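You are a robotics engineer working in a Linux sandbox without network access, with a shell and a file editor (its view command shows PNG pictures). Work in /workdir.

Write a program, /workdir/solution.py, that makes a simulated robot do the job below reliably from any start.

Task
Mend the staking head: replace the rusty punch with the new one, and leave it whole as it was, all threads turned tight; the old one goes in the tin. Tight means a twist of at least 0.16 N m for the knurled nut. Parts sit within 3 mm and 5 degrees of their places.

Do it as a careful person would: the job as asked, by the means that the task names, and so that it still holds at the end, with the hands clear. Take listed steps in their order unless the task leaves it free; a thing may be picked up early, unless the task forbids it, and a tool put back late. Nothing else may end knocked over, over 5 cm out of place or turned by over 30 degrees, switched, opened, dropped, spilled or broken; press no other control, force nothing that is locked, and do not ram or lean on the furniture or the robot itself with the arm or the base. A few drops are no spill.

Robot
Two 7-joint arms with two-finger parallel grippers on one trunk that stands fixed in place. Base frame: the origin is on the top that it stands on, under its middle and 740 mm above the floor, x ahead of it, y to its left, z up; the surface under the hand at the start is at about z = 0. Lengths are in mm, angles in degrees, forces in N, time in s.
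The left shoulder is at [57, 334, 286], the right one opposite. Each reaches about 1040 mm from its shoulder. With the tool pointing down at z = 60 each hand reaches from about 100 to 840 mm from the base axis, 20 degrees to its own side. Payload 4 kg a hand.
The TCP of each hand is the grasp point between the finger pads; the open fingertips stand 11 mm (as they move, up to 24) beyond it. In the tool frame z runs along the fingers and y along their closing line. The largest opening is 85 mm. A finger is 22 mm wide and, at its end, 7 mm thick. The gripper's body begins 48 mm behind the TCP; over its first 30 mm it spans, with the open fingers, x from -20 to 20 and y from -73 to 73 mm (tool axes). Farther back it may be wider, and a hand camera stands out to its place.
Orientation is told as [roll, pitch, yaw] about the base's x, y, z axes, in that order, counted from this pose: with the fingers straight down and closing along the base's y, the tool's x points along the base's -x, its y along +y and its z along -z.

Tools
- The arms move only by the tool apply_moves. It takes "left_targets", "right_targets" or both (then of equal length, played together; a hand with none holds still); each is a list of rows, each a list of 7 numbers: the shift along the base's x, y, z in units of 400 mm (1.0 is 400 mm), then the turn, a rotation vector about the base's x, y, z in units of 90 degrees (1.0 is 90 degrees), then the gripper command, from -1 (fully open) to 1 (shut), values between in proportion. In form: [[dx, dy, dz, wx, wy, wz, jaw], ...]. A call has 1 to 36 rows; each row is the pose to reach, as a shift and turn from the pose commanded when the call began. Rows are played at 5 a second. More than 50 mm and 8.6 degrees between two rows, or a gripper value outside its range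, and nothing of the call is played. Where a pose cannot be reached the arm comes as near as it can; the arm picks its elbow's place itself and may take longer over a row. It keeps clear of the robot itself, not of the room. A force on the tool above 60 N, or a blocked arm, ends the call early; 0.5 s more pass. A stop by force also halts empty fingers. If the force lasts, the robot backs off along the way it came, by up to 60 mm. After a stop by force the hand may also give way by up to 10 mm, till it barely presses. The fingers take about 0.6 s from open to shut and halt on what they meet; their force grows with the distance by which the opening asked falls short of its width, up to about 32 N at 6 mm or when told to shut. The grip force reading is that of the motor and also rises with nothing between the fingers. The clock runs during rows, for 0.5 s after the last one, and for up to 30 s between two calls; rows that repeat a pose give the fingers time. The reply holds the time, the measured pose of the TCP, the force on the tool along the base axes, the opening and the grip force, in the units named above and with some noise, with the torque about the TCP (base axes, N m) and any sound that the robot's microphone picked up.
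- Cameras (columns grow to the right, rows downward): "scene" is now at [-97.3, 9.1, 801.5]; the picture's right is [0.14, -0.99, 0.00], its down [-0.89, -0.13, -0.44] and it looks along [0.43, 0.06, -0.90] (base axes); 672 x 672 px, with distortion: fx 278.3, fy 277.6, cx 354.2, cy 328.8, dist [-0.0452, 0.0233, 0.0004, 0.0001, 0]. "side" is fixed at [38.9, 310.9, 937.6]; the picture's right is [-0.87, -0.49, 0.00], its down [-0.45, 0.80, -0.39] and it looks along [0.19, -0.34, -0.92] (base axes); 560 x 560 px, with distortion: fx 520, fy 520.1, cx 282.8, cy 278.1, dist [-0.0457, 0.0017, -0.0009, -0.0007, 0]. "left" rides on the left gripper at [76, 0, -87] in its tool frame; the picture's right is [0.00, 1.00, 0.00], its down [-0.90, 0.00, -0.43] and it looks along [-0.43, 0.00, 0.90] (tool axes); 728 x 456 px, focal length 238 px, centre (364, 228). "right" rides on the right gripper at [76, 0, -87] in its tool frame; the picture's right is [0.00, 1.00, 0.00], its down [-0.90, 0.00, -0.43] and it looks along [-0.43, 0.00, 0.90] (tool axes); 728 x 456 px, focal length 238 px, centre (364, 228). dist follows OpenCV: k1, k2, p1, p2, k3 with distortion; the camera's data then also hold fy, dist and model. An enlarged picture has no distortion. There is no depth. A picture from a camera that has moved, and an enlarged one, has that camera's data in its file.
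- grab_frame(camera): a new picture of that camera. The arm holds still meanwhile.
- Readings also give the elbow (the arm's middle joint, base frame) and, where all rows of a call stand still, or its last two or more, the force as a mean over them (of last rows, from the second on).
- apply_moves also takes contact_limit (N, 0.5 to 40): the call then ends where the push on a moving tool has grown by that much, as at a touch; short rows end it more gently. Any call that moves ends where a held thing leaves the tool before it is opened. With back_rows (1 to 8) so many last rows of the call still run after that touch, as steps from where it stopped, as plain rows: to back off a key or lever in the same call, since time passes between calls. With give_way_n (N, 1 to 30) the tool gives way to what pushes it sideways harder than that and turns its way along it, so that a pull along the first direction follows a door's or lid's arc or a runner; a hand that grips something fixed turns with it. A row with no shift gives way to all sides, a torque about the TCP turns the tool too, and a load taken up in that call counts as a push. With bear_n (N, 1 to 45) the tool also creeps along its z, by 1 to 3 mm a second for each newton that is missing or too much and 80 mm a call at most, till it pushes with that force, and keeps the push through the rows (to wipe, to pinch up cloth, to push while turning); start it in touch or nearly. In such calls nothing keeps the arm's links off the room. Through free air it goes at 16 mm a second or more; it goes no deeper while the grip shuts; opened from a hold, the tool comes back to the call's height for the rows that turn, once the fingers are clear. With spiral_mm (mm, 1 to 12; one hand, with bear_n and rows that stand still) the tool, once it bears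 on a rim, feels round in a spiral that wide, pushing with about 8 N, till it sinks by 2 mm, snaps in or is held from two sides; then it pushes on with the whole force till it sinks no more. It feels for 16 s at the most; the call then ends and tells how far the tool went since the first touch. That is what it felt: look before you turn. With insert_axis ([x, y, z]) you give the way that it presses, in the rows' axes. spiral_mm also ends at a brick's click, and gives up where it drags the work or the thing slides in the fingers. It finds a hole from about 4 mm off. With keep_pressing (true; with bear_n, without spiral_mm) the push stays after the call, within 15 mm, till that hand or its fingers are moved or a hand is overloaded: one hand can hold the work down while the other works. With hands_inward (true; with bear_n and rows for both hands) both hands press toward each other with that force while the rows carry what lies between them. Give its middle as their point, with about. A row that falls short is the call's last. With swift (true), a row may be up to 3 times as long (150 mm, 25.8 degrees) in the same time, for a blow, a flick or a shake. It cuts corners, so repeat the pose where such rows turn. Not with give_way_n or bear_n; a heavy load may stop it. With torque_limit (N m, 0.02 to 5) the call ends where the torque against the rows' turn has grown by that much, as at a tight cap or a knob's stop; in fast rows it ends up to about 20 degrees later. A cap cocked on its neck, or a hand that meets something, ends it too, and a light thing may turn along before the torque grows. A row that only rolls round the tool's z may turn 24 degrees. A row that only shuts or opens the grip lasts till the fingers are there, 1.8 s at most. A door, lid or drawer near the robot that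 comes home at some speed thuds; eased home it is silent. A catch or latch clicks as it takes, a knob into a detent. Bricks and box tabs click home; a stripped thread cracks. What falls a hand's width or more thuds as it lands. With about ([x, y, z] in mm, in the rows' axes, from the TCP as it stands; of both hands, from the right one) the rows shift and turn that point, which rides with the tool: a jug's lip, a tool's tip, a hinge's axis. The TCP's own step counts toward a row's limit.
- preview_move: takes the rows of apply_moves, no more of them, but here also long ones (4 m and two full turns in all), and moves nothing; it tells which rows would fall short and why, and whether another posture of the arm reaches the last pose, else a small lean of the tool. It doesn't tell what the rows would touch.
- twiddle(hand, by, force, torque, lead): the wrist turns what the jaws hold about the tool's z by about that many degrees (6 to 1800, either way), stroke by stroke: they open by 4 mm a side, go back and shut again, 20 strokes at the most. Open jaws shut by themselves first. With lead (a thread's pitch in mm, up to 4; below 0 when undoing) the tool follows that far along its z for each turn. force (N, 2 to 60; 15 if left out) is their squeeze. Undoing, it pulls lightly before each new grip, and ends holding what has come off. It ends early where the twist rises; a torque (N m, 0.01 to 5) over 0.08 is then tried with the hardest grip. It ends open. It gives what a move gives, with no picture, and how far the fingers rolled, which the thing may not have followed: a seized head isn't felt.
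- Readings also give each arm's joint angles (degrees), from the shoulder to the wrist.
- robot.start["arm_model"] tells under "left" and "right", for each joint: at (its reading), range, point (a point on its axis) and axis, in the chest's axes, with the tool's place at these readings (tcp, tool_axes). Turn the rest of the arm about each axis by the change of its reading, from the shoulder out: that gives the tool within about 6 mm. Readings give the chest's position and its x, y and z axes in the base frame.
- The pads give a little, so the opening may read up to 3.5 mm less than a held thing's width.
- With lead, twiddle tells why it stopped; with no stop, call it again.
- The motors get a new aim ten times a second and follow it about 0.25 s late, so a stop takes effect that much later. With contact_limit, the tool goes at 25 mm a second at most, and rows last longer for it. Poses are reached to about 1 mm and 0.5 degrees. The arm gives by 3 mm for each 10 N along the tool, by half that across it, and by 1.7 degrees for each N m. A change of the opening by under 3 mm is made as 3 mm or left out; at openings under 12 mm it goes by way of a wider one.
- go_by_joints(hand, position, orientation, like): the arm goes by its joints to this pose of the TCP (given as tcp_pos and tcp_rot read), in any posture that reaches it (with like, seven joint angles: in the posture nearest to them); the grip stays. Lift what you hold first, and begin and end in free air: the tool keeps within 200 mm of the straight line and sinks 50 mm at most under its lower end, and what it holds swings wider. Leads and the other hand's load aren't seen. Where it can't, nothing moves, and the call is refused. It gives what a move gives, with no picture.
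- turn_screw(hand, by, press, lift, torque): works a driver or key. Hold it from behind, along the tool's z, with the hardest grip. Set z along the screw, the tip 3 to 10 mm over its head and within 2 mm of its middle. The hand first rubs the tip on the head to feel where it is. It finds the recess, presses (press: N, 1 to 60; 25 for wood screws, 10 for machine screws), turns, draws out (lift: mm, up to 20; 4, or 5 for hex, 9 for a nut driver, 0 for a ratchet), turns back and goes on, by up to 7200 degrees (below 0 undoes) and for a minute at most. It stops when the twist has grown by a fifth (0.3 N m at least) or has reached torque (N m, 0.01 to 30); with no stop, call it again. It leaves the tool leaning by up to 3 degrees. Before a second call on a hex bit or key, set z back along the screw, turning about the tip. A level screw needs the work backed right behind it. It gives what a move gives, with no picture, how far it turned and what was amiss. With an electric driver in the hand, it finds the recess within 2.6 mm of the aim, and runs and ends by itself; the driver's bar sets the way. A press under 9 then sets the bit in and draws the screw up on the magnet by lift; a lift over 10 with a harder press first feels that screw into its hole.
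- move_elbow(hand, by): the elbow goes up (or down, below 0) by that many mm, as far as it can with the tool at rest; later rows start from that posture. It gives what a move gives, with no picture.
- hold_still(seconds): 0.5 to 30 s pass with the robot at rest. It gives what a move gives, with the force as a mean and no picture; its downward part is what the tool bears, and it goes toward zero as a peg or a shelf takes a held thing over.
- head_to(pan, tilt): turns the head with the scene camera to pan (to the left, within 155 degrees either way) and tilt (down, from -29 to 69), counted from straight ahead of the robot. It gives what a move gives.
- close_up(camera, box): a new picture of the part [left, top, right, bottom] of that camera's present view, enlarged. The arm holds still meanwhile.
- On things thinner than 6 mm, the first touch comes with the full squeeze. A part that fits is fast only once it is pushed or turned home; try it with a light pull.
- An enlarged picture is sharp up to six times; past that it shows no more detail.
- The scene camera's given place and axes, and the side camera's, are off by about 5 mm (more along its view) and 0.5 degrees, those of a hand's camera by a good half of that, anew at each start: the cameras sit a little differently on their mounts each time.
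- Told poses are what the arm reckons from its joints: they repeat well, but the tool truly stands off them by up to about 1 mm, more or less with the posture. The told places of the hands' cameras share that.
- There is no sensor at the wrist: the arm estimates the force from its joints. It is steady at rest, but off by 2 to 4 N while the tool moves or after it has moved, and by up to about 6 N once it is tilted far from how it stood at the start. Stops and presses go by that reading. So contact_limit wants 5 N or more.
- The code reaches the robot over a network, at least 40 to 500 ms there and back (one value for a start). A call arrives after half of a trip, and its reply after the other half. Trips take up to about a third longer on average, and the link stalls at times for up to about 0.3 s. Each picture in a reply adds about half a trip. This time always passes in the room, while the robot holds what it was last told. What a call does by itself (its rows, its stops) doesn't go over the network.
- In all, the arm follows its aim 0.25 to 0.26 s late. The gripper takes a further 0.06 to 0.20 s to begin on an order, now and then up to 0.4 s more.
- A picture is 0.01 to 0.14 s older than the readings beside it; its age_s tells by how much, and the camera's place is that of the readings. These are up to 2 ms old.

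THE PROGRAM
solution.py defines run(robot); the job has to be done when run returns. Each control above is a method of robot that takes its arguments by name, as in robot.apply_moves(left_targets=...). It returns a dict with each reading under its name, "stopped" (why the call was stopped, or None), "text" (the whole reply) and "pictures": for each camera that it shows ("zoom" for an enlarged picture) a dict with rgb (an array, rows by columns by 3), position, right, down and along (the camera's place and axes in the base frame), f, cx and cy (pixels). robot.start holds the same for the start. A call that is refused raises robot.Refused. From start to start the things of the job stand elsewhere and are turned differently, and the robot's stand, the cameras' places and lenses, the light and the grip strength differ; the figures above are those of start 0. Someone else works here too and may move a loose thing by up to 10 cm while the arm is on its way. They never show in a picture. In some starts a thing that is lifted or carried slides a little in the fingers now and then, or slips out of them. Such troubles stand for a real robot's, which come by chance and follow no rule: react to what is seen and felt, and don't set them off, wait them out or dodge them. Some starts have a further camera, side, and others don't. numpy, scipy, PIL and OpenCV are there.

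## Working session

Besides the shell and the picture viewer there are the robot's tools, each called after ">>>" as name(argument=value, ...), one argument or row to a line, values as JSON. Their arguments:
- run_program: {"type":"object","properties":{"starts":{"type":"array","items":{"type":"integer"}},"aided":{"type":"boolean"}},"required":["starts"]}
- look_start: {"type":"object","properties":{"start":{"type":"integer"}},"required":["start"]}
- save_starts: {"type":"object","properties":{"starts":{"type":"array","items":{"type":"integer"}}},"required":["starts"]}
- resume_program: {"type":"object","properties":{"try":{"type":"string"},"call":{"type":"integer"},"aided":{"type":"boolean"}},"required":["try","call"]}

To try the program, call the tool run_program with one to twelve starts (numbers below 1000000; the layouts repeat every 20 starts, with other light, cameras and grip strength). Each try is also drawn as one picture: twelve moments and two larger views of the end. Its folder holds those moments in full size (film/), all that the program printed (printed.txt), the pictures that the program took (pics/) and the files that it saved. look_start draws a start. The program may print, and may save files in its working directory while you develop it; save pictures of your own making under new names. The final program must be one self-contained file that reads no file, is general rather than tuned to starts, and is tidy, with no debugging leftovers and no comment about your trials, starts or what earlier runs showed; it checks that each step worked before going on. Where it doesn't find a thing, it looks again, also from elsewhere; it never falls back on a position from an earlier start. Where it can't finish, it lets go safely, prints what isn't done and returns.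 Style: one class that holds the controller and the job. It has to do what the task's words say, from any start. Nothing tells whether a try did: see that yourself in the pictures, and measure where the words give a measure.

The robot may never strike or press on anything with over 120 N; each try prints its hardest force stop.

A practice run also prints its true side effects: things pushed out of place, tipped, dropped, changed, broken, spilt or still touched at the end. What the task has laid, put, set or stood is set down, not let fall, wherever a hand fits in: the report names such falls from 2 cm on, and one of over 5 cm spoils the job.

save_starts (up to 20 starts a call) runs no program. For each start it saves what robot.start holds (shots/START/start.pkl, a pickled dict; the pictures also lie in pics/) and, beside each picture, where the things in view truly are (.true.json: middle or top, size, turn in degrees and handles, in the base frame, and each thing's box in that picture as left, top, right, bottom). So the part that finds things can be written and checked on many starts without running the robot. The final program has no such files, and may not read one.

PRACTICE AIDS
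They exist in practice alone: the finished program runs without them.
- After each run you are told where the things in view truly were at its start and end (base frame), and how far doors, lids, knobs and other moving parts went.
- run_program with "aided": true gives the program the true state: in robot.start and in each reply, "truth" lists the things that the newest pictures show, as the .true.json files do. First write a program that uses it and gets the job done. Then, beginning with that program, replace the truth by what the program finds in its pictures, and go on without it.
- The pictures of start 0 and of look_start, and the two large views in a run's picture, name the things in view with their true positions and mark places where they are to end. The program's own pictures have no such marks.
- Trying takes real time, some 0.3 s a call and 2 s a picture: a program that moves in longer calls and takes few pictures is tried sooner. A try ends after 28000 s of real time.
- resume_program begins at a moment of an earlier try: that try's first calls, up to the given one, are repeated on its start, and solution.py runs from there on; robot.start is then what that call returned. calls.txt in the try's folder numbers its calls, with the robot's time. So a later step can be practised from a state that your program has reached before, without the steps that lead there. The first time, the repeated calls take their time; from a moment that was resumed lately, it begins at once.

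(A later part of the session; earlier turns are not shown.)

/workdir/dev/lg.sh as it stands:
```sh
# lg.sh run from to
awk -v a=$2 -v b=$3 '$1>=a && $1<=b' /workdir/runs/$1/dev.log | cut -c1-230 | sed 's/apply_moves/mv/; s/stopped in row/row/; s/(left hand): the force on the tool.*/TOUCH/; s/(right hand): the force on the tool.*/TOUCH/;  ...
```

```bash
cd /workdir; sh dev/lg.sh 028_start69 140 300 | cut -c1-250 | awk '/preview/{n++; if(n>6 && n%15) next} {print}'
```

```text
140 t303 r mv [106.1,173.3,239.4,-160.1,-0.3] w 10.0 F [1.7,1.7,-2.8]   
143 t306 r mv [107.0,180.2,200,-140,-15.3] w 10.0 F [0.7,0.3,0.5]   
144 t307 r mv [108.0,179.5,65.1,-140.1,-14.9] w 9.5 F [1.5,1.1,1.1]   
144 t307 r   went cost 62 (best 62) opening 0
145 t307 r   fit v25 ['punch'] n 1 reach 0.3 at [116.3,186.3,44.0] axis [-0.77,-0.64,-0.0] moved [0.3,0.2,-0.7] q 0.20 0.1s
145 t307 r   fit v25 ['punch'] n 13 reach 8 at [116.3,186.2,41.1] axis [-0.77,-0.64,0.0] moved [0.2,0.1,1.4] q 0.54 0.2s
145 t307 r hold rusty punch [16.9  0.  21.3] pitch -14.8 SLID ([98.0,171.0,41.0],132.0,89)
146 t309 r mv [107.0,180.4,54.4,-139.5,-15.2] w 9.5 F [1.8,-0.3,0.1]   
147 t312 r mv [108.3,179.2,34.1,-140.1,-14.8] w 9.5 F [0.7,1.2,2.9] {'cl': 6} row 14 TOUCH
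148 t314 r mv [108.3,179.2,34.0,-140.1,-14.8] w 28.7 F [0.9,1.5,2.0]   
149 t315 r mv [108.2,179.3,89.3,-140.1,-14.7] w 28.7 F [-0.4,1.0,-0.9]   
150 t315 r   fit v26 ['punch'] n 1 reach 8 at [114.8,187.7,9.0] axis [-0.77,-0.64,0.0] moved [-1.9,1.4,0.0] q 0.84 0.2s
150 t315 r   fit v26 ['punch'] n 5 reach 2.5 at [114.8,187.7,9.0] axis [-0.77,-0.64,0.0] moved [-1.5,2.0,0.0] q 0.83 0.1s
152 t317 r mv [97.0,171.2,204.3,-150.2,-0.2] w 28.7 F [1.0,1.1,0.0]   
153 t318 r mv [97.8,171.3,203.1,-150.2,0.0] w 70.4 F [0.2,1.1,-1.2]   
153 t318 r   went cost 6 (best 6) opening 70
154 t318 r ===== fit the new punch
156 t325 r mv [379.6,-471.2,380.4,156.8,-0.2] w 70.4 F [2.0,0.9,-0.9]   
157 t327 r go_by_joints [380.2,-469.7,380.2,156.4,-0.2] w 70.4 F [0.3,0,-0.1] {'position': [380,-470,380.0],'orientation': [0,156.3706222693432],'like': [23.0,5.0,0,88.0,0,88.0,0.0]}  
159 t331 l mv [220.4,-32.8,235.5,-150.1,0.2] w 85.2 F [0.6,0.7,0.2]   
160 t333 l mv [219.2,-31.5,235.0,-150.1,-0.1] w 85.2 F [-0.5,-0.5,0.1]   
160 t333 l   went cost -26 (best -26) opening 85
161 t334 l mv [219.3,-31.5,235.0,-150.1,-0.1] w 85.2 F [-0.5,-0.4,0.1]   
163 t336 l mv [219.3,-31.5,235.0,-150.1,-0.1] w 40.5 F [-0.4,-0.4,0.1]   
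165 t338 l mv [219.3,-31.5,234.9,-150.1,-0.1] w 13.6 F [-0.4,-0.4,0.1]   
166 t338 l mount [-1.1 -2.8  1.3] q 0.91
167 t338 l preview hort: row 5,6,7 (row 5: the arm would meet the other arm; short by 62.0 mm and 0.0 degrees; another posture of the arm reaches the last pose)
169 t342 l mv [110.1,-217.4,188.4,-134.8,0.3] w 13.6 F [1.5,0.4,-0.3]   
170 t343 l mv [108.5,-218.1,127.1,-135.2,-0.2] w 28.4 F [-0.4,-1.0,1.6]   
170 t343 l   went cost 50 (best 50) opening 29
171 t343 l   fit v31 ['punch'] n 1 reach 22 at [114.4,-220,5.7] axis [0,0,1.0] moved [6.4,-2.0,-0.3] q 0.74 0.2s
172 t344 l mv [114.5,-219.8,125.4,-135.2,-0.3] w 28.4 F [0.1,-0.3,-0.5]   
173 t350 l mv [114.3,-220.2,43.2,-134.7,0.1] w 28.4 F [0.1,-0.7,0.1] {'cl': 8}  
174 t350 l   fit v32 ['punch'] n 1 reach 8 at [114.2,-220,5.4] axis [0,0,1.0] moved [-0.2,0,-0.4] q 0.79 0.2s
175 t351 l mv [114.4,-220.2,43.6,-134.7,0.1] w 9.5 F [0.2,-0.7,0.3]   
176 t353 l mv [114.5,-219.8,58.5,-134.7,0.1] w 9.5 F [0.1,-0.7,-0.5] {'cl': 25}  
177 t353 l preview hort: row 1 (row 1: the arm would meet the other arm; short by 30.0 mm and 0.0 degrees; another posture of the arm reaches the last pose)
178 t353 l preview hort: row 1 (row 1: the arm would meet the other arm; short by 30.0 mm and 0.0 degrees; another posture of the arm reaches the last pose)
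179 t353 l preview hort: row 1 (row 1: the arm would meet the other arm; short by 30.0 mm and 0.0 degrees; another posture of the arm reaches the last pose)
180 t353 l preview hort: row 1 (row 1: the arm would meet the other arm; short by 30.0 mm and 0.0 degrees; another posture of the arm reaches the last pose)
181 t353 l preview hort: row 1 (row 1: the arm would meet the other arm; short by 30.0 mm and 0.0 degrees; another posture of the arm reaches the last pose)
190 t353 l preview hort: row 1,7,8,9,10 (row 1: the arm would meet the other arm; short by 30.0 mm and 0.0 degrees; another posture of the arm reaches the last pose)
205 t353 l preview hort: row 1,6,7 (row 1: the arm would meet the other arm; short by 30.0 mm and 0.0 degrees; another posture of the arm reaches the last pose)
220 t353 l preview hort: row 1 (row 1: the arm would meet the other arm; short by 30.0 mm and 0.0 degrees; another posture of the arm reaches the last pose)
235 t353 l preview hort: row 1,7,8,9,10 (row 1: the arm would meet the other arm; short by 30.0 mm and 0.0 degrees; another posture of the arm reaches the last pose)
250 t353 l preview hort: row 1 (row 1: the arm would meet the other arm; short by 30.0 mm and 0.0 degrees; another posture of the arm reaches the last pose)
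265 t353 l preview hort: row 1 (row 1: the arm would meet the other arm; short by 30.0 mm and 0.0 degrees; another posture of the arm reaches the last pose)
280 t353 l preview hort: row 1,7,8,9,10 (row 1: the arm would meet the other arm; short by 30.0 mm and 0.0 degrees; another posture of the arm reaches the last pose)
293 t372 l mv [114.8,-219.9,43.6,-134.7,0.1] w 9.5 F [-0.6,0.7,1.1] {'cl': 6} row 12 TOUCH
294 t374 l mv [114.5,-220.8,43.4,-134.7,0.2] w 9.5 F [-0.4,0.2,0.7] {'cl': 6} row 5 TOUCH
295 t375 l mv [114.7,-219.6,43.6,-134.7,0.1] w 29.6 F [0.7,0.6,-0.1]   
296 t377 l mv [113.6,-219.9,189.0,-134.7,0.1] w 29.6 F [0.8,0.8,0.7]   
297 t378 l mv [114.0,-220.1,188.6,-134.7,0.2] w 29.6 F [0.7,0.6,1.0]   
299 t383 l mv [380.2,470.8,379.9,-156.2,0.0] w 29.6 F [0.1,0,-0.1]   
300 t383 l SEARCH new punch
```

```bash
cd /workdir; sh dev/lg.sh 028_start69 343 420 | cut -c1-220 | awk '/preview/{n++; if(n>3 && n%15) next} {print}'
```

```text
344 t460 r hold_still [186.5,-89.3,201.6,-40.1,32.4] w 0.0 F [0.2,0.3,-0.4] {'seconds': 2}  
344 t460 r mv RAISED the new punch left the fingers
345 t462 r mv [186.5,-89.3,201.6,-40.1,32.4] w 32.0 F [-0.1,0.5,-0.3]   
347 t467 r mv [355.9,-423.3,358.0,176.7,3.7] w 32.0 F [1.3,1.3,-0.3]   
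348 t468 r mv [380.1,-469.9,380.5,156.1,0.1] w 32.0 F [0.9,1.1,0.6]   
349 t470 r go_by_joints [380.1,-470.1,379.8,156.2,0.1] w 32.0 F [0.8,1.3,0.8] {'position': [380,-470,380.0],'orientation': [0,156.3706222693432],'like': [23.0,5.0,0,88.0,0,88.0,0.0]}  
350 t470 r SEARCH new punch
353 t477 r mv [158.3,-66.5,204.8,-120,0.1] w 32.0 F [-0.2,1.4,-0.6]   
354 t478 r mv [157.4,-65.5,203.6,-120,0.1] w 70.0 F [0.9,0.5,-0.7]   
354 t478 r   went cost 1 (best 1) opening 70
355 t478 r   fit v46 ['holder'] n 1 reach 8 at [157.9,-64.8,1.1] axis [0,0,1.0] moved [0,1.2,1.1] q 0.68 0.2s
355 t478 r   fit v46 ['punch'] n 9 reach 0.5 at [158.2,-64.2,103.5] axis [0,0,1.0] moved [0.3,0.6,8.4] q 0.18 0.1s
357 t483 r mv [158.5,-65.3,203.7,-29.8,-0.4] w 70.0 F [0.7,2.2,-0.2]   
358 t484 r mv [157.4,-64.1,204.6,-29.9,0.3] w 70.0 F [1.8,0.9,-0.3]   
358 t484 r   went cost 8 (best 8) opening 70
359 t484 r   fit v47 ['holder'] n 1 reach 8 at [157.9,-64.8,0.7] axis [0,0,1.0] moved [-0.1,-0.1,0.7] q 0.59 0.2s
359 t484 r   fit v47 ['punch'] n 9 reach 0.5 at [158.3,-65.0,102.5] axis [0,0,1.0] moved [0.4,-0.2,7.8] q 0.27 0.1s
359 t484 r sightings v45 new punch [[168.0,-140,0.0],[112.0,-218.0,16.0],[166.0,-160,0.0],[129.0,-253.0,16.0]] ([170,-149.0,5.0],174.0,90)
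361 t490 r mv [168.5,-139.9,203.3,179.7,-0.1] w 70.0 F [0.4,1.1,0.0]   
362 t490 r mv [167.6,-140.1,204.6,179.9,-0.1] w 70.0 F [1.4,1.2,-0.4]   
362 t490 r   went cost 19 (best 19) opening 70
363 t490 r   fit v48 ['punch'] n 1 reach 26.0 at [181.5,-128.0,0.1] axis [0,-0.01,1.0] moved [13.5,12.0,0.1] q 0.18 0.2s
363 t490 r   fit v48 ['glint'] n 36 reach 26.0 at [173.3,-125.6,5.0] axis [-0.14,-0.99,0.0] moved [29.3,14.4,0.0] q 0.70 0.5s
363 t490 r   fit v48 ['glint'] n 5 reach 2.5 at [172.8,-125.5,5.0] axis [-0.12,-0.99,0.0] moved [-3.0,0.5,0.0] q 0.71 0.1s
363 t490 r   fit v48 ['glint'] n 72 reach 26.0 at [172.6,-126.5,4.9] axis [-0.03,-0.94,0.35] moved [24.9,13.5,-16.7] q 0.62 1.0s
363 t490 r   fit v48 ['glint'] n 5 reach 2.5 at [172.9,-126.5,4.8] axis [-0.03,-0.93,0.36] moved [-2.0,0.1,-0.1] q 0.64 0.1s
363 t490 r found [ 169.8 -149.4    5. ] [-0.12 -0.99  0.  ] ([170,-149.0,5.0],174.0,90)
365 t497 r mv [171.1,-140.1,189.3,83.0,20.0] w 70.0 F [4.3,0.9,0.8]   
366 t498 r mv [171.2,-140.5,84.6,83.1,20.1] w 28.4 F [0.1,2.1,1.7]   
366 t498 r   went cost 446 (best 446) opening 29
367 t498 r   fit v49 ['glint'] n 1 reach 22 at [173.2,-124.6,5.0] axis [-0.13,-0.99,0.0] moved [0.5,0.9,0.0] q 0.70 0.2s
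367 t498 r   fit v49 ['glint'] n 5 reach 2.5 at [173.2,-124.6,5.0] axis [-0.13,-0.99,0.0] moved [-2.5,0.5,0.0] q 0.70 0.1s
368 t500 r mv [170.7,-139.1,84.5,82.5,19.9] w 28.4 F [1.0,1.3,0.1]   
369 t503 r mv [172.0,-139.4,41.0,82.4,19.1] w 28.4 F [2.2,0.7,1.4] {'cl': 8} row 15 TOUCH
370 t504 r mv [172.0,-140.2,43.0,82.5,20.1] w 28.4 F [5.7,0.7,2.9] {'cl': 8} row 3 TOUCH
371 t507 r mv [170.7,-140.3,189.7,82.5,20.7] w 28.4 F [2.3,-0.2,0.8]   
373 t512 r mv [171.8,-136.4,189.8,-137.1,-7.0] w 28.4 F [-0.8,0.1,-1.1]   
374 t514 r mv [171.2,-135.5,189.4,-97.6,-14.8] w 28.4 F [1.7,1.5,-0.6]   
375 t516 r mv [172.3,-135.2,84.3,-97.8,-15.2] w 17.7 F [0.9,0.6,-0.1]   
375 t516 r   went cost 694 (best 694) opening 18
376 t516 r   fit v50 ['glint'] n 1 reach 22 at [173.5,-126.4,5.0] axis [-0.13,-0.99,0.0] moved [0.2,-1.8,-0.0] q 0.63 0.2s
376 t516 r   fit v50 ['glint'] n 5 reach 2.5 at [172.3,-126.4,5.0] axis [-0.1,-0.99,-0.0] moved [-3.6,0.4,-0.0] q 0.71 0.1s
378 t522 r mv [171.1,-139.0,190.9,136.9,10.0] w 17.7 F [0.6,1.1,0.5]   
379 t524 r mv [170.9,-141.4,189.8,83.9,19.8] w 17.7 F [-0.4,2.1,0.4]   
380 t526 r mv [170.5,-141.4,83.4,84.2,19.9] w 28.4 F [0.5,0,-0.9]   
380 t526 r   went cost 692 (best 692) opening 29
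381 t526 r   fit v51 ['glint'] n 1 reach 22 at [173.1,-124.9,5.0] axis [-0.13,-0.99,-0.0] moved [0.8,1.5,0.0] q 0.68 0.2s
381 t526 r   fit v51 ['glint'] n 5 reach 2.5 at [173.1,-124.9,5.0] axis [-0.13,-0.99,-0.0] moved [-2.5,0.5,0.0] q 0.68 0.1s
382 t527 r mv [171.0,-139.9,85.5,82.7,20.1] w 28.4 F [0.5,1.8,0.9]   
383 t531 r mv [172.5,-139.6,40.1,81.9,19.9] w 28.4 F [4.5,-1.2,1.4] {'cl': 8} row 15 TOUCH
384 t532 r mv [172.5,-139.8,38.4,82.2,20.0] w 28.4 F [5.2,-1.2,0.4] {'cl': 8} row 4 TOUCH
385 t533 r mv [172.7,-139.6,38.1,82.1,19.7] w 28.4 F [-0.3,0.9,1.9] {'cl': 8} row 3 TOUCH
386 t536 r mv [173.0,-140.2,190.7,82.5,19.7] w 28.4 F [0.7,1.1,0.1]   
388 t537 r mv [171.6,-138.7,190,82.4,20.3] w 28.4 F [1.9,1.0,0.0]   
389 t539 r mv [171.2,-140.6,84.6,82.6,20.3] w 28.4 F [3.0,0.6,1.1]   
389 t539 r   went cost 950 (best 950) opening 29
390 t539 r   fit v52 ['glint'] n 1 reach 22 at [173.5,-124.8,5.0] axis [-0.13,-0.99,-0.0] moved [0.4,0.1,0.0] q 0.68 0.2s
390 t539 r   fit v52 ['glint'] n 5 reach 2.5 at [173.5,-124.8,5.0] axis [-0.13,-0.99,-0.0] moved [-2.5,0.5,0.0] q 0.68 0.1s
391 t540 r mv [171.2,-139.4,84.1,82.4,19.5] w 28.4 F [2.5,1.6,1.5]   
392 t544 r mv [171.6,-139.4,43.2,82.4,19.8] w 28.4 F [2.4,1.1,1.9] {'cl': 8} row 14 TOUCH
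393 t545 r mv [172.2,-139.1,43.0,82.3,20.2] w 28.4 F [0.6,2.0,2.4] {'cl': 8} row 3 TOUCH
394 t547 r mv [171.4,-139.4,190.5,82.4,20.2] w 28.4 F [1.6,1.8,-0.7]   
395 t547 r preview short: row 7,8,9,10 (row 7: the arm would meet the robot's body; short by 0.0 mm and 114.0 degrees; another posture of the arm reaches the last pose)
396 t547 r preview short: row 7,8,9,10 (row 7: the arm would meet the robot's body; short by 21.0 mm and 113.0 degrees; another posture of the arm reaches the last pose)
398 t549 r mv [171.4,-139.7,189.0,82.6,20.0] w 28.4 F [1.6,1.7,-0.6]   
399 t551 r mv [171.8,-140.7,84.7,82.4,20.3] w 28.4 F [2.2,0.6,0.4]   
399 t551 r   went cost 1198 (best 1190) opening 29
400 t551 r   fit v53 ['glint'] n 1 reach 22 at [173.4,-124.8,5.0] axis [-0.13,-0.99,-0.0] moved [-0.1,0,0.0] q 0.68 0.2s
400 t551 r   fit v53 ['glint'] n 5 reach 2.5 at [173.4,-124.8,5.0] axis [-0.13,-0.99,-0.0] moved [-2.5,0.5,0.0] q 0.67 0.1s
401 t552 r mv [170.8,-138.7,84.5,82.4,19.7] w 28.4 F [1.0,0.1,1.0]   
402 t556 r mv [172.3,-139.2,42.5,82.4,20.0] w 28.4 F [1.7,1.0,1.1] {'cl': 8} row 14 TOUCH
403 t557 r mv [171.4,-139.5,42.8,82.2,19.9] w 28.4 F [1.8,0.7,-0.6] {'cl': 8} row 3 TOUCH
404 t560 r mv [170.8,-140.4,189.7,82.2,19.9] w 28.4 F [2.2,1.0,-1.5]   
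405 t560 r preview short: row 7,8,9,10 (row 7: the arm would meet the robot's body; short by 0.0 mm and 114.0 degrees; another posture of the arm reaches the last pose)
408 t562 r mv [171.8,-139.1,189.3,82.7,20.1] w 28.4 F [2.2,0.7,0.0]   
409 t563 r mv [171.0,-139.9,84.8,82.2,20.2] w 28.4 F [1.8,0.6,0.9]   
409 t563 r   went cost 1448 (best 1435) opening 29
410 t563 r   fit v54 ['glint'] n 1 reach 22 at [173.3,-124.8,5.0] axis [-0.13,-0.99,-0.0] moved [0,0.0] q 0.68 0.2s
410 t563 r   fit v54 ['glint'] n 5 reach 2.5 at [173.3,-124.8,5.0] axis [-0.13,-0.99,-0.0] moved [-2.5,0.5,0.0] q 0.68 0.1s
411 t564 r mv [172.1,-138.9,84.8,82.2,20.0] w 28.4 F [2.4,0.5,2.5]   
412 t568 r mv [170.9,-140.2,43.5,82.6,19.9] w 28.4 F [1.6,1.8,3.1] {'cl': 8} row 13 TOUCH
413 t569 r mv [171.4,-139.1,42.8,82.7,19.5] w 28.4 F [0.2,0.3,2.7] {'cl': 8} row 4 TOUCH
414 t572 r mv [171.7,-139.3,190.4,82.6,19.9] w 28.4 F [-0.6,2.7,-0.2]   
416 t575 r mv [379.9,-470.4,378.8,156.2,-0.1] w 28.4 F [2.3,2.9,0.6]   
417 t580 r go_by_joints [380.6,-469.5,379.6,156.3,0.1] w 28.4 F [0.4,0.7,0.4] {'position': [380,-470,380.0],'orientation': [0,156.3706222693432],'like': [23.0,5.0,0,88.0,0,88.0,0.0]}  
420 t586 r mv [171.8,-137.0,190.5,-97.5,-15.0] w 28.4 F [0.3,1.3,0.3]   
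```

```bash
cd /workdir; sh dev/lg.sh 028_start91 33 125 | cut -c1-200 | grep -v " mv \|went cost\|preview"
```

```text
34 t55 r hold_still [199.6,-50.5,228.0,-120.1,-0.2] w 0.0 F [-1.4,1.3,0.1] {'seconds': 2}  
38 t61 r SEARCH guard cap
43 t68 r   fit v9 ['cap'] n 4 reach 16 at [190.8,91.2,75.0] axis [0,0,1.0] moved [10.1,2.6,9.0] q 0.26 0.4s
47 t73 r   fit v10 ['cap'] n 4 reach 16 at [174.9,85.0,67.9] axis [0,0,1.0] moved [-5.9,-3.7,1.9] q 0.22 0.4s
47 t73 r sightings v8 guard cap [[200,24.0,0.0],[188.0,-12.0,0.0],[206.0,59.0,14.0],[169.0,51.0,14.0]] ([188.0,20,47.0],8.0,38)
51 t78 r   fit v11 ['cap'] n 1 reach 35.0 at [182.6,39.9,0.2] axis [0,0,1.0] moved [-17.4,15.9,0.2] q 0.31 0.2s
51 t78 r   fit v11 ['cap'] n 1 reach 1.5 at [182.6,40.7,84.0] axis [0.01,-0.01,-1.0] moved [0.1,0.5,-0.2] q 0.36 0.0s
51 t78 r   fit v11 ['cap'] n 36 reach 35.0 at [177.6,64.4,22.5] axis [0.35,-0.94,0.0] moved [19.6,40.4,0.0] q 0.59 0.7s
51 t78 r   fit v11 ['cap'] n 5 reach 2.5 at [177.7,64.4,22.5] axis [0.35,-0.94,0.01] moved [-4.1,-1.3,0.0] q 0.60 0.1s
51 t78 r   fit v11 ['cap'] n 1 reach 1.5 at [209.5,-13.4,23.1] axis [-0.35,0.94,-0.01] moved [2.5,1.0,-0.0] q 0.54 0.0s
51 t78 r   fit v11 ['cap'] n 1 reach 35.0 at [182.1,49.9,13.9] axis [0,0,1.0] moved [-19.9,22.5,-0.1] q 0.26 0.0s
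51 t78 r   fit v11 ['cap'] n 1 reach 1.5 at [182.1,50.1,97.9] axis [0,0,-1.0] moved [0.1,0,0.0] q 0.29 0.0s
51 t78 r   fit v11 ['cap'] n 36 reach 35.0 at [181.7,66.0,36.5] axis [0.35,-0.94,0.0] moved [21.7,38.6,-0.0] q 0.52 0.7s
51 t78 r   fit v11 ['cap'] n 5 reach 2.5 at [182.0,66.1,36.5] axis [0.35,-0.94,0.01] moved [-3.9,-1.2,0.0] q 0.53 0.1s
51 t78 r   fit v11 ['cap'] n 1 reach 1.5 at [211.2,-12.6,37.1] axis [-0.35,0.94,-0.01] moved [-0.1,0,-0.0] q 0.49 0.0s
51 t78 r   fit v11 ['cap'] n 72 reach 35.0 at [207.1,-18.9,39.2] axis [-0.46,0.87,-0.18] moved [47.0,-44.9,-0.3] q 0.29 1.3s
51 t78 r   fit v11 ['cap'] n 5 reach 2.5 at [205.9,-19.3,39.0] axis [-0.39,0.9,-0.19] moved [2.8,1.4,-0.1] q 0.31 0.1s
51 t78 r   fit v11 ['cap'] n 1 reach 1.5 at [173.3,54.3,22.7] axis [0.4,-0.9,0.18] moved [0.1,-2.0,-0.1] q 0.20 0.0s
55 t84 r   fit v12 ['cap'] n 1 reach 35.0 at [196.6,9.0,-0.2] axis [0.01,0,1.0] moved [8.6,21.0,-0.2] q 0.18 0.2s
55 t84 r   fit v12 ['cap'] n 1 reach 1.5 at [197.5,8.9,83.4] axis [-0.02,0,-1.0] moved [0.1,0.1,-0.4] q 0.21 0.0s
55 t84 r   fit v12 ['cap'] n 36 reach 35.0 at [176.1,62.6,22.5] axis [0.37,-0.93,0.0] moved [30.1,74.6,0.0] q 0.28 0.7s
55 t84 r   fit v12 ['cap'] n 5 reach 2.5 at [175.1,62.2,22.5] axis [0.39,-0.92,0.0] moved [-5.2,-1.8,0.0] q 0.29 0.1s
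55 t84 r   fit v12 ['cap'] n 1 reach 1.5 at [207.1,-13.1,22.6] axis [-0.39,0.92,-0.0] moved [-0.8,2.0,0.0] q 0.29 0.0s
55 t84 r   fit v12 ['cap'] n 72 reach 35.0 at [180.6,64.9,39.1] axis [0.15,-0.97,-0.2] moved [32.4,74.8,-0.4] q 0.40 1.4s
55 t84 r   fit v12 ['cap'] n 5 reach 2.5 at [181.3,65.1,38.6] axis [0.15,-0.97,-0.2] moved [-3.5,-0.2,-0.5] q 0.43 0.1s
55 t84 r   fit v12 ['cap'] n 1 reach 1.5 at [193.4,-14.3,21.8] axis [-0.15,0.97,0.19] moved [-0.4,1.9,-0.0] q 0.33 0.0s
59 t91 r   fit v13 ['cap'] n 1 reach 35.0 at [183.6,85.7,-0.2] axis [0,0,1.0] moved [-18.6,26.7,-0.2] q 0.26 0.2s
59 t91 r   fit v13 ['cap'] n 1 reach 1.5 at [183.7,85.1,83.8] axis [-0.01,0,-1.0] moved [0.1,-0.5,-0.0] q 0.27 0.0s
59 t91 r   fit v13 ['cap'] n 36 reach 35.0 at [206.5,124.0,22.5] axis [0.35,-0.94,-0.0] moved [46.3,65.0,0.0] q 0.63 0.7s
59 t91 r   fit v13 ['cap'] n 5 reach 2.5 at [206.5,124.0,22.5] axis [0.35,-0.94,-0.01] moved [-4.2,-1.3,0.0] q 0.65 0.1s
59 t91 r   fit v13 ['cap'] n 1 reach 1.5 at [235.9,45.4,21.9] axis [-0.35,0.94,0.01] moved [0,0,0.0] q 0.65 0.0s
59 t91 r   fit v13 ['cap'] n 1 reach 35.0 at [194.8,92.2,14.5] axis [0,0,1.0] moved [-11.5,33.3,0.5] q 0.26 0.0s
59 t91 r   fit v13 ['cap'] n 1 reach 1.5 at [195.0,92.2,98.6] axis [0,0,-1.0] moved [0.2,-0.1,0.2] q 0.27 0.0s
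59 t91 r   fit v13 ['cap'] n 36 reach 35.0 at [237.6,46.4,36.5] axis [-0.33,0.94,-0.0] moved [73.2,-12.6,0.0] q 0.64 0.7s
59 t91 r   fit v13 ['cap'] n 5 reach 2.5 at [237.6,46.4,36.5] axis [-0.33,0.94,-0.0] moved [4.2,1.2,0.0] q 0.64 0.1s
59 t91 r   fit v13 ['cap'] n 1 reach 1.5 at [209.7,125.1,36.5] axis [0.34,-0.94,-0.0] moved [-0.1,-0.5,0.0] q 0.58 0.0s
59 t91 r   fit v13 ['cap'] n 72 reach 35.0 at [209.5,126.8,39.6] axis [0.33,-0.92,-0.2] moved [45.9,67.9,0.2] q 0.47 1.4s
59 t91 r   fit v13 ['cap'] n 5 reach 2.5 at [209.5,126.7,39.8] axis [0.33,-0.92,-0.2] moved [-4.1,-1.3,0.2] q 0.47 0.1s
59 t91 r   fit v13 ['cap'] n 1 reach 1.5 at [236.7,50.2,23.2] axis [-0.33,0.92,0.21] moved [-0.4,1.1,-0.1] q 0.38 0.0s
63 t97 r   fit v14 ['cap'] n 1 reach 35.0 at [180.7,84.2,-0.0] axis [0,0,1.0] moved [15.9,33.1,-0.0] q 0.26 0.2s
63 t97 r   fit v14 ['cap'] n 1 reach 1.5 at [180.7,84.2,83.6] axis [0,0,-1.0] moved [0.1,-0.1,-0.4] q 0.25 0.0s
63 t97 r   fit v14 ['cap'] n 36 reach 35.0 at [236.8,106.9,22.5] axis [-0.94,-0.35,0.0] moved [114.0,55.8,-0.0] q 0.37 0.7s
63 t97 r   fit v14 ['cap'] n 5 reach 2.5 at [237.1,105.8,22.5] axis [-0.94,-0.33,0.0] moved [-1.0,3.1,-0.0] q 0.39 0.1s
63 t97 r   fit v14 ['cap'] n 1 reach 1.5 at [158.5,77.5,22.6] axis [0.93,0.36,0.0] moved [0.7,-0.6,-0.0] q 0.38 0.0s
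63 t97 r   fit v14 ['cap'] n 1 reach 35.0 at [185.5,83.4,13.7] axis [0,0,1.0] moved [16.4,32.3,-0.3] q 0.21 0.0s
63 t97 r   fit v14 ['cap'] n 1 reach 1.5 at [186.0,83.5,97.9] axis [-0.01,0,-1.0] moved [0.3,-0.1,0.2] q 0.23 0.0s
63 t97 r   fit v14 ['cap'] n 36 reach 35.0 at [236.8,105.1,36.5] axis [-0.94,-0.35,0.0] moved [109.8,53.9,0.0] q 0.41 0.7s
63 t97 r   fit v14 ['cap'] n 5 reach 2.5 at [235.8,107.1,36.5] axis [-0.95,-0.31,-0.0] moved [-2.4,6.3,0.0] q 0.44 0.1s
63 t97 r   fit v14 ['cap'] n 1 reach 1.5 at [156.2,81.1,36.5] axis [0.95,0.32,0.0] moved [0.3,0,0.0] q 0.37 0.0s
63 t97 r   fit v14 ['cap'] n 72 reach 35.0 at [179.8,65.6,40.0] axis [0.17,-0.97,-0.2] moved [53.5,14.5,0.5] q 0.41 1.3s
63 t97 r   fit v14 ['cap'] n 5 reach 2.5 at [180.4,65.4,39.4] axis [0.22,-0.96,-0.19] moved [-3.6,-0.8,-0.6] q 0.42 0.1s
63 t97 r   fit v14 ['cap'] n 1 reach 1.5 at [198.1,-13.0,24.1] axis [-0.21,0.96,0.2] moved [-0.7,2.1,0.3] q 0.38 0.0s
67 t104 r sightings v15 guard cap [[178.0,4.0,0.0],[140,0,0.0],[216.0,2.0,0.0],[202.0,42.0,14.0]] ([188.0,20,47.0],8.0,38)
68 t104 r   fit v16 ['cap'] n 1 reach 35.0 at [179.3,43.2,0.7] axis [0,1.0] moved [1.3,39.2,0.7] q 0.20 0.2s
68 t104 r   fit v16 ['cap'] n 1 reach 1.5 at [176.9,42.7,84.4] axis [0,0,-1.0] moved [-2.4,-0.2,-0.3] q 0.23 0.0s
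68 t104 r   fit v16 ['cap'] n 36 reach 35.0 at [119.6,68.5,22.5] axis [0.48,-0.88,0.0] moved [-16.4,64.5,-0.0] q 0.41 0.7s
68 t104 r   fit v16 ['cap'] n 5 reach 2.5 at [119.1,67.0,22.5] axis [0.48,-0.88,0.0] moved [-4.5,-3.3,-0.0] q 0.43 0.1s
68 t104 r   fit v16 ['cap'] n 1 reach 1.5 at [158.5,-4.3,22.5] axis [-0.46,0.89,0.0] moved [-1.0,2.3,0.0] q 0.36 0.0s
68 t104 r   fit v16 ['cap'] n 72 reach 35.0 at [149.8,47.5,39.4] axis [0.64,-0.75,-0.2] moved [9.7,38.8,-0.0] q 0.38 1.4s
68 t104 r   fit v16 ['cap'] n 5 reach 2.5 at [149.7,47.2,39.3] axis [0.64,-0.74,-0.2] moved [-3.5,-2.9,-0.1] q 0.38 0.1s
68 t104 r   fit v16 ['cap'] n 1 reach 1.5 at [201.5,-16.2,21.6] axis [-0.63,0.75,0.2] moved [-1.6,-1.0,-0.6] q 0.34 0.0s
68 t104 r found [192.4  25.   22.8] [ 0.35 -0.94  0.01] ([188.0,20,47.0],8.0,38)
72 t112 r   fit v17 ['cap'] n 1 reach 22 at [177.5,40,22.5] axis [0.37,-0.93,0.01] moved [-0.2,-24.4,-0.0] q 0.23 0.2s
72 t112 r   fit v17 ['cap'] n 5 reach 2.5 at [174.2,38.3,22.5] axis [0.46,-0.89,0.01] moved [-7.4,-3.1,-0.0] q 0.28 0.1s
72 t112 r   fit v17 ['cap'] n 1 reach 1.5 at [211.7,-34.9,23.1] axis [-0.46,0.89,-0.01] moved [-0.8,1.5,-0.0] q 0.25 0.0s
72 t112 r SEARCH guard cap
77 t126 r go_by_joints [380.3,-470.2,379.9,156.3,0.0] w 64.0 F [-1.6,1.3,0.4] {'position': [380,-470,380.0],'orientation': [0,156.36404561883108],'like': [23.0,5.0,0,88.0,0,88.0,0.0]}  
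82 t135 r   fit v19 ['cap'] n 4 reach 16 at [190.2,88.4,69.8] axis [0,1.0] moved [9.5,-0.2,3.8] q 0.25 0.3s
86 t139 r   fit v20 ['cap'] n 4 reach 16 at [164.0,99.8,71.7] axis [0,1.0] moved [-16.7,11.2,5.7] q 0.22 0.4s
86 t139 r sightings v18 guard cap [[200,24.0,0.0],[188.0,-12.0,0.0],[206.0,59.0,14.0],[169.0,51.0,14.0]] ([188.0,20,47.0],8.0,38)
90 t144 r   fit v21 ['cap'] n 1 reach 35.0 at [182.4,39.9,-0.1] axis [0,0,1.0] moved [-17.6,15.9,-0.1] q 0.31 0.2s
90 t144 r   fit v21 ['cap'] n 1 reach 1.5 at [182.5,40.9,83.7] axis [0,-0.01,-1.0] moved [0.1,1.1,-0.2] q 0.35 0.0s
90 t144 r   fit v21 ['cap'] n 36 reach 35.0 at [177.7,64.5,22.5] axis [0.35,-0.94,0.0] moved [19.7,40.5,0.0] q 0.59 0.7s
90 t144 r   fit v21 ['cap'] n 5 reach 2.5 at [177.8,64.5,22.5] axis [0.35,-0.94,0.01] moved [-4.1,-1.3,0.0] q 0.60 0.1s
90 t144 r   fit v21 ['cap'] n 1 reach 1.5 at [209.5,-13.3,23.1] axis [-0.35,0.94,-0.01] moved [2.3,0.9,-0.0] q 0.54 0.0s
90 t144 r   fit v21 ['cap'] n 1 reach 35.0 at [181.7,50.3,13.8] axis [0,0,1.0] moved [-20.3,22.8,-0.2] q 0.26 0.0s
90 t144 r   fit v21 ['cap'] n 1 reach 1.5 at [181.9,50.1,97.8] axis [-0.01,0,-1.0] moved [-0.1,0,0.0] q 0.29 0.0s
90 t144 r   fit v21 ['cap'] n 36 reach 35.0 at [182.3,66.4,36.5] axis [0.35,-0.94,0.01] moved [22.3,38.9,0.0] q 0.52 0.7s
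90 t144 r   fit v21 ['cap'] n 5 reach 2.5 at [182.4,66.4,36.5] axis [0.35,-0.94,0.01] moved [-4.1,-1.3,0.0] q 0.52 0.1s
90 t144 r   fit v21 ['cap'] n 1 reach 1.5 at [211.9,-12.2,37.2] axis [-0.35,0.94,-0.01] moved [0.2,0.1,-0.0] q 0.50 0.0s
90 t144 r   fit v21 ['cap'] n 72 reach 35.0 at [168.6,61.9,39.3] axis [0.34,-0.92,-0.21] moved [8.5,35.9,-0.1] q 0.25 1.3s
90 t144 r   fit v21 ['cap'] n 5 reach 2.5 at [174.4,64.2,39.0] axis [0.25,-0.95,-0.21] moved [1.8,1.0,-0.3] q 0.29 0.1s
90 t144 r   fit v21 ['cap'] n 1 reach 1.5 at [195.5,-11.9,21.8] axis [-0.25,0.94,0.23] moved [0.1,3.3,0.2] q 0.24 0.0s
94 t150 r   fit v22 ['cap'] n 1 reach 35.0 at [196.0,8.8,-0.2] axis [0.01,0,1.0] moved [8.0,20.8,-0.2] q 0.19 0.2s
94 t150 r   fit v22 ['cap'] n 1 reach 1.5 at [196.8,9.0,83.4] axis [-0.01,0,-1.0] moved [0.1,0.1,-0.4] q 0.21 0.0s
94 t150 r   fit v22 ['cap'] n 36 reach 35.0 at [171.5,60.4,22.5] axis [0.35,-0.94,0.0] moved [25.5,72.4,-0.0] q 0.27 0.7s
94 t150 r   fit v22 ['cap'] n 5 reach 2.5 at [166.0,58.5,22.5] axis [0.43,-0.9,0.0] moved [-9.7,-3.2,0.0] q 0.30 0.1s
94 t150 r   fit v22 ['cap'] n 1 reach 1.5 at [202.0,-16.8,22.6] axis [-0.43,0.9,0.0] moved [-0.3,0.5,0.0] q 0.36 0.0s
94 t150 r   fit v22 ['cap'] n 72 reach 35.0 at [181.5,65.6,39.0] axis [0.16,-0.96,-0.21] moved [33.4,75.5,-0.5] q 0.41 1.3s
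94 t150 r   fit v22 ['cap'] n 5 reach 2.5 at [181.0,65.5,38.5] axis [0.15,-0.97,-0.2] moved [-4.7,-0.6,-0.5] q 0.41 0.1s
94 t150 r   fit v22 ['cap'] n 1 reach 1.5 at [193.2,-13.9,21.4] axis [-0.15,0.97,0.19] moved [-0.5,1.9,-0.0] q 0.29 0.0s
98 t157 r   fit v23 ['cap'] n 1 reach 35.0 at [183.5,85.9,-0.1] axis [0,0,1.0] moved [-18.7,26.8,-0.1] q 0.28 0.2s
98 t157 r   fit v23 ['cap'] n 1 reach 1.5 at [183.8,85.0,83.9] axis [0,0.01,-1.0] moved [0.3,-0.5,-0.0] q 0.29 0.0s
98 t157 r   fit v23 ['cap'] n 36 reach 35.0 at [235.5,46.2,22.5] axis [-0.35,0.94,0.01] moved [75.2,-12.8,0.0] q 0.63 0.7s
98 t157 r   fit v23 ['cap'] n 5 reach 2.5 at [235.5,46.2,22.6] axis [-0.35,0.94,0.01] moved [4.2,1.3,0.0] q 0.65 0.1s
98 t157 r   fit v23 ['cap'] n 1 reach 1.5 at [206.4,123.9,23.8] axis [0.35,-0.94,-0.01] moved [0.4,-1.0,0.0] q 0.67 0.0s
98 t157 r   fit v23 ['cap'] n 1 reach 35.0 at [194.4,92.2,14.4] axis [0,0,1.0] moved [-12.0,33.2,0.4] q 0.28 0.0s
98 t157 r   fit v23 ['cap'] n 1 reach 1.5 at [194.0,92.6,99.1] axis [0.01,-0.01,-1.0] moved [-0.3,0.2,0.7] q 0.32 0.0s
98 t157 r   fit v23 ['cap'] n 36 reach 35.0 at [207.7,124.1,36.5] axis [0.35,-0.94,-0.0] moved [43.3,65.1,0.0] q 0.62 0.7s
98 t157 r   fit v23 ['cap'] n 5 reach 2.5 at [207.7,124.1,36.6] axis [0.35,-0.94,-0.01] moved [-4.2,-1.3,0.0] q 0.64 0.1s
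98 t157 r   fit v23 ['cap'] n 1 reach 1.5 at [237.1,45.5,35.8] axis [-0.35,0.94,0.01] moved [0,0.1,0.0] q 0.65 0.0s
98 t157 r   fit v23 ['cap'] n 72 reach 35.0 at [209.4,126.8,39.6] axis [0.33,-0.92,-0.2] moved [45.8,67.8,0.1] q 0.48 1.3s
98 t157 r   fit v23 ['cap'] n 5 reach 2.5 at [209.4,126.6,39.7] axis [0.33,-0.92,-0.2] moved [-4.0,-1.4,0.1] q 0.49 0.1s
98 t157 r   fit v23 ['cap'] n 1 reach 1.5 at [236.5,50,23.0] axis [-0.33,0.92,0.2] moved [-0.3,1.0,-0.1] q 0.39 0.0s
102 t163 r   fit v24 ['cap'] n 1 reach 35.0 at [180.8,84.3,-0.2] axis [0,0,1.0] moved [15.9,33.1,-0.2] q 0.27 0.2s
102 t163 r   fit v24 ['cap'] n 1 reach 1.5 at [180.6,83.9,83.4] axis [0,0.01,-1.0] moved [0.2,-0.4,-0.4] q 0.26 0.0s
102 t163 r   fit v24 ['cap'] n 36 reach 35.0 at [158.4,77.2,22.5] axis [0.93,0.36,0.0] moved [35.5,26.1,-0.0] q 0.38 0.7s
102 t163 r   fit v24 ['cap'] n 5 reach 2.5 at [158.4,77.2,22.5] axis [0.93,0.36,0.0] moved [1.4,-4.2,-0.0] q 0.37 0.1s
102 t163 r   fit v24 ['cap'] n 1 reach 1.5 at [236.4,107.4,22.6] axis [-0.93,-0.36,-0.0] moved [-0.3,-0.2,-0.0] q 0.36 0.0s
102 t163 r   fit v24 ['cap'] n 1 reach 35.0 at [185.6,83.3,13.8] axis [0,0,1.0] moved [16.5,32.1,-0.2] q 0.22 0.0s
102 t163 r   fit v24 ['cap'] n 1 reach 1.5 at [185.9,83.5,97.8] axis [0,-1.0] moved [0.3,0,0.1] q 0.24 0.0s
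102 t163 r   fit v24 ['cap'] n 36 reach 35.0 at [158.2,75.8,36.5] axis [0.94,0.35,0.0] moved [31.1,24.7,0.0] q 0.38 0.7s
102 t163 r   fit v24 ['cap'] n 5 reach 2.5 at [158.3,75.6,36.5] axis [0.93,0.36,0.0] moved [1.4,-4.3,0.0] q 0.38 0.1s
102 t163 r   fit v24 ['cap'] n 1 reach 1.5 at [236.6,105.2,36.6] axis [-0.94,-0.35,-0.0] moved [-0.2,-0.3,0.0] q 0.40 0.0s
102 t163 r   fit v24 ['cap'] n 72 reach 35.0 at [180,65.7,40.0] axis [0.17,-0.97,-0.2] moved [53.7,14.6,0.6] q 0.42 1.3s
102 t163 r   fit v24 ['cap'] n 5 reach 2.5 at [179.8,65.6,40.8] axis [0.17,-0.97,-0.19] moved [-4.4,-0.7,0.8] q 0.42 0.1s
102 t163 r   fit v24 ['cap'] n 1 reach 1.5 at [193.9,-14.9,24.7] axis [-0.16,0.97,0.19] moved [0.2,0.7,0.0] q 0.36 0.0s
106 t170 r sightings v25 guard cap [[176.0,4.0,0.0],[138.0,0,0.0],[214.0,2.0,0.0],[200,42.0,14.0]] ([188.0,20,47.0],8.0,38)
107 t170 r   fit v26 ['cap'] n 1 reach 35.0 at [179.7,43.8,-0.1] axis [0,0,1.0] moved [3.7,39.8,-0.1] q 0.19 0.2s
107 t170 r   fit v26 ['cap'] n 1 reach 1.5 at [177.7,44.3,83.8] axis [0,0,-1.0] moved [-2.3,0.8,-0.1] q 0.21 0.0s
107 t170 r   fit v26 ['cap'] n 36 reach 35.0 at [145.6,39.3,22.5] axis [0.65,-0.76,-0.0] moved [11.6,35.3,0.0] q 0.35 0.7s
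107 t170 r   fit v26 ['cap'] n 5 reach 2.5 at [146.1,39.7,22.5] axis [0.66,-0.75,-0.0] moved [-3.0,-2.3,-0.0] q 0.37 0.1s
107 t170 r   fit v26 ['cap'] n 1 reach 1.5 at [200.1,-22.3,22.3] axis [-0.66,0.75,0.0] moved [-1.1,1.5,-0.0] q 0.27 0.0s
107 t170 r   fit v26 ['cap'] n 72 reach 35.0 at [125.7,74.7,39.2] axis [0.34,-0.92,-0.2] moved [-12.4,66.0,-0.3] q 0.40 1.4s
107 t170 r   fit v26 ['cap'] n 5 reach 2.5 at [125.6,74.7,38.9] axis [0.34,-0.92,-0.19] moved [-4.2,-1.3,-0.3] q 0.41 0.1s
107 t170 r   fit v26 ['cap'] n 1 reach 1.5 at [152.3,-3.3,22.4] axis [-0.33,0.93,0.16] moved [-1.7,-0.6,-0.6] q 0.34 0.0s
108 t170 r   fit v27 ['cap'] n 1 reach 35.0 at [147.0,10.7,-0.2] axis [0,0,1.0] moved [9.0,10.7,-0.2] q 0.22 0.2s
108 t170 r   fit v27 ['cap'] n 1 reach 1.5 at [147.8,11.1,84.2] axis [0,0.01,-1.0] moved [0.8,0.4,0.4] q 0.23 0.0s
108 t170 r   fit v27 ['cap'] n 36 reach 35.0 at [128.9,74.6,22.5] axis [0.33,-0.94,-0.0] moved [32.9,74.6,-0.0] q 0.37 0.7s
108 t170 r   fit v27 ['cap'] n 5 reach 2.5 at [122.4,71.5,22.5] axis [0.43,-0.9,-0.0] moved [-10.7,-4.3,0.0] q 0.40 0.1s
108 t170 r   fit v27 ['cap'] n 1 reach 1.5 at [157.1,-4.9,22.4] axis [-0.42,0.91,-0.0] moved [-1.4,-0.6,-0.0] q 0.34 0.0s
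108 t170 r   fit v27 ['cap'] n 1 reach 35.0 at [155.6,18.1,13.9] axis [0,0,1.0] moved [10.3,10.1,-0.1] q 0.18 0.0s
108 t170 r   fit v27 ['cap'] n 1 reach 1.5 at [156.1,18.6,97.8] axis [0,0,-1.0] moved [0.8,0.5,-0.1] q 0.21 0.0s
108 t170 r   fit v27 ['cap'] n 36 reach 35.0 at [132.3,80.7,36.5] axis [0.35,-0.94,-0.0] moved [28.9,72.7,-0.0] q 0.38 0.7s
108 t170 r   fit v27 ['cap'] n 5 reach 2.5 at [132.6,82.2,36.5] axis [0.41,-0.91,0.0] moved [-3.9,0.1,0.0] q 0.39 0.1s
108 t170 r   fit v27 ['cap'] n 1 reach 1.5 at [165.6,5.1,36.6] axis [-0.42,0.91,-0.0] moved [-1.6,-0.5,-0.0] q 0.32 0.0s
108 t170 r   fit v27 ['cap'] n 72 reach 35.0 at [129.4,76.3,39.4] axis [0.35,-0.92,-0.19] moved [28.1,71.5,-0.1] q 0.38 1.3s
108 t170 r   fit v27 ['cap'] n 5 reach 2.5 at [129.1,76.7,39.2] axis [0.36,-0.92,-0.18] moved [-4.4,-0.9,-0.2] q 0.40 0.1s
108 t170 r   fit v27 ['cap'] n 1 reach 1.5 at [157.9,-0.8,24.0] axis [-0.35,0.92,0.16] moved [-1.6,-0.6,-0.3] q 0.32 0.0s
109 t170 r   fit v28 ['cap'] n 1 reach 35.0 at [209.0,35.3,0.0] axis [0,0,1.0] moved [-5.0,33.3,0.0] q 0.19 0.2s
109 t170 r   fit v28 ['cap'] n 1 reach 1.5 at [210,37.4,84.4] axis [-0.01,0,-1.0] moved [0.7,2.1,0.4] q 0.18 0.0s
109 t170 r   fit v28 ['cap'] n 36 reach 35.0 at [212.1,-8.2,22.5] axis [-0.77,0.64,0.0] moved [40.1,-10.2,0.0] q 0.26 0.8s
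109 t170 r   fit v28 ['cap'] n 5 reach 2.5 at [212.2,-8.3,22.5] axis [-0.77,0.64,0.0] moved [3.0,3.2,0.0] q 0.26 0.1s
109 t170 r   fit v28 ['cap'] n 1 reach 1.5 at [150.1,48.1,22.6] axis [0.79,-0.61,-0.0] moved [2.7,2.8,0.0] q 0.24 0.0s
109 t170 r   fit v28 ['cap'] n 72 reach 35.0 at [173.8,50.2,22.4] axis [0.34,-0.92,0.22] moved [-1.1,43.5,-17.1] q 0.51 1.4s
109 t170 r   fit v28 ['cap'] n 5 reach 2.5 at [173.7,50.2,22.4] axis [0.34,-0.92,0.22] moved [-4.2,-1.3,0.0] q 0.51 0.1s
109 t170 r   fit v28 ['cap'] n 1 reach 1.5 at [201.9,-26.8,40.8] axis [-0.34,0.92,-0.22] moved [-0.2,-0.1,-0.0] q 0.38 0.0s
110 t170 r   fit v29 ['cap'] n 1 reach 35.0 at [177.0,43.9,0.4] axis [0,0,1.0] moved [-19.0,7.9,0.4] q 0.22 0.2s
110 t170 r   fit v29 ['cap'] n 1 reach 1.5 at [176.2,43.0,84.7] axis [0,0,-1.0] moved [-1.0,-0.8,0.2] q 0.24 0.0s
110 t170 r   fit v29 ['cap'] n 36 reach 35.0 at [155.5,106.3,22.5] axis [0.35,-0.94,0.0] moved [1.6,70.3,-0.0] q 0.61 0.6s
110 t170 r   fit v29 ['cap'] n 5 reach 2.5 at [155.6,106.3,22.5] axis [0.35,-0.94,0.0] moved [-4.2,-1.3,-0.0] q 0.61 0.1s
110 t170 r   fit v29 ['cap'] n 1 reach 1.5 at [185.1,27.7,22.6] axis [-0.35,0.94,-0.0] moved [-0.1,0,-0.0] q 0.49 0.0s
110 t170 r   fit v29 ['cap'] n 1 reach 35.0 at [184.9,52.1,14.2] axis [0.01,0,1.0] moved [-15.4,10,0.2] q 0.22 0.0s
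110 t170 r   fit v29 ['cap'] n 1 reach 1.5 at [186.0,51.0,98.1] axis [-0.01,0,-1.0] moved [0.6,-1.1,-0.1] q 0.20 0.0s
110 t170 r   fit v29 ['cap'] n 36 reach 35.0 at [160.8,108.3,36.5] axis [0.35,-0.94,0.0] moved [2.5,66.2,0.0] q 0.61 0.6s
110 t170 r   fit v29 ['cap'] n 5 reach 2.5 at [160.8,108.3,36.5] axis [0.35,-0.94,0.0] moved [-4.2,-1.3,0.0] q 0.61 0.1s
110 t170 r   fit v29 ['cap'] n 1 reach 1.5 at [190.4,29.8,36.6] axis [-0.35,0.94,-0.0] moved [-0.1,0,-0.0] q 0.49 0.0s
110 t170 r   fit v29 ['cap'] n 72 reach 35.0 at [248.9,80.8,22.3] axis [-0.92,-0.34,0.19] moved [91.4,41.1,-17.1] q 0.61 1.2s
110 t170 r   fit v29 ['cap'] n 5 reach 2.5 at [248.8,80.9,22.3] axis [-0.92,-0.34,0.19] moved [-1.3,4.2,0.0] q 0.61 0.1s
110 t170 r   fit v29 ['cap'] n 1 reach 1.5 at [171.6,52.5,38.6] axis [0.92,0.33,-0.2] moved [0,0.2,-0.0] q 0.47 0.0s
110 t170 r found [192.5  25.2  22.8] [ 0.35 -0.94  0.01] ([188.0,20,47.0],8.0,38)
114 t188 r   fit v30 ['cap'] n 1 reach 22 at [178.5,41.0,22.5] axis [0.35,-0.94,0.01] moved [0.7,-23.5,0.0] q 0.22 0.2s
114 t188 r   fit v30 ['cap'] n 5 reach 2.5 at [183.8,42.5,22.5] axis [0.23,-0.97,0.01] moved [1.1,0.2,0.0] q 0.31 0.1s
114 t188 r   fit v30 ['cap'] n 1 reach 1.5 at [202.5,-37.6,23.1] axis [-0.23,0.97,-0.01] moved [-0.4,1.7,-0.0] q 0.27 0.0s
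114 t188 r SEARCH guard cap
119 t200 r go_by_joints [380.3,-470.5,379.8,156.4,-0.2] w 64.0 F [-1.4,-0.3,-0.1] {'position': [380,-470,380.0],'orientation': [0,156.36404561883108],'like': [23.0,5.0,0,88.0,0,88.0,0.0]}  
124 t207 r   fit v32 ['cap'] n 4 reach 16 at [190.8,91.5,74.8] axis [0,0,1.0] moved [10,2.9,8.8] q 0.28 0.3s
```

```bash
cd /workdir/dev; cat ov.py | head -20; timeout 100 python3 ov.py 028_start91 8 11:2 12 17:1; grep -a -h "sightings.*guard cap" ../runs/0*/dev.log | awk '{print $NF, $(NF-1), $(NF-2)}' | tr -d '])' | sort | uniq -c | head -30
```

```text
# overlay: python3 ov.py run k1 k2 ... (fit index after colon)
import sys; from ds import *
V=pickle.load(open(f'/workdir/runs/{sys.argv[1]}/views.pkl','rb')); ims=[]; lab=[]
for a in sys.argv[2:]:
    k,_,i=a.partition(':'); v=V[int(k)-1]; im=cv2.imdecode(v['rgb'],1); raw=im.copy(); t='v'+k
    F=v.get('fits',[])
    if F and i!='n':
        f=F[int(i) if i else -1]; t+=' q%.2f'%f['q']
        uv=f['uv']
        for u in uv: cv2.circle(im,(int(round(u[0]*4)),int(round(u[1]*4))),3,(255,0,255),-1,cv2.LINE_AA,2)
        if len(uv):
            c=(uv.min(0)+uv.max(0))/2; h=int(max(np.ptp(uv,axis=0).max()/2+25,70))
            cut=lambda x: cv2.resize(cv2.getRectSubPix(x,(2*h,2*h),tuple(map(float,c))),(380,380),interpolation=cv2.INTER_CUBIC)
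            ims+=[cut(raw),cut(im)]; lab+=[t,'']; continue
    s=380/raw.shape[0]; w=cv2.resize(raw,None,fx=s,fy=s); w=np.pad(w,((0,0),(0,max(760-w.shape[1],0)),(0,0)))
    ims+=[np.ascontiguousarray(w[:,:380]),np.ascontiguousarray(w[:,380:760])]; lab+=[t,'']
mont(ims,4,labels=lab)
      1 0 -117.0, 42.0,
      1 0 102.0, 42.0,
      1 0 133.0, 42.0,
      1 102 18.0, 31.0,
     40 38 8.0, 47.0,
      1 89 -1.0, 22.0,
      1 90 -161.0, 23.0,
      1 90 -173.0, 23.0,
      1 90 -28.0, 23.0,
      1 90 -32.0, 23.0,
      1 90 -83.0, 23.0,
      1 90 28.0, 23.0,
      1 90 60.0, 23.0,
      1 90 79.0, 22.0,
      1 90 80.0, 23.0,
```

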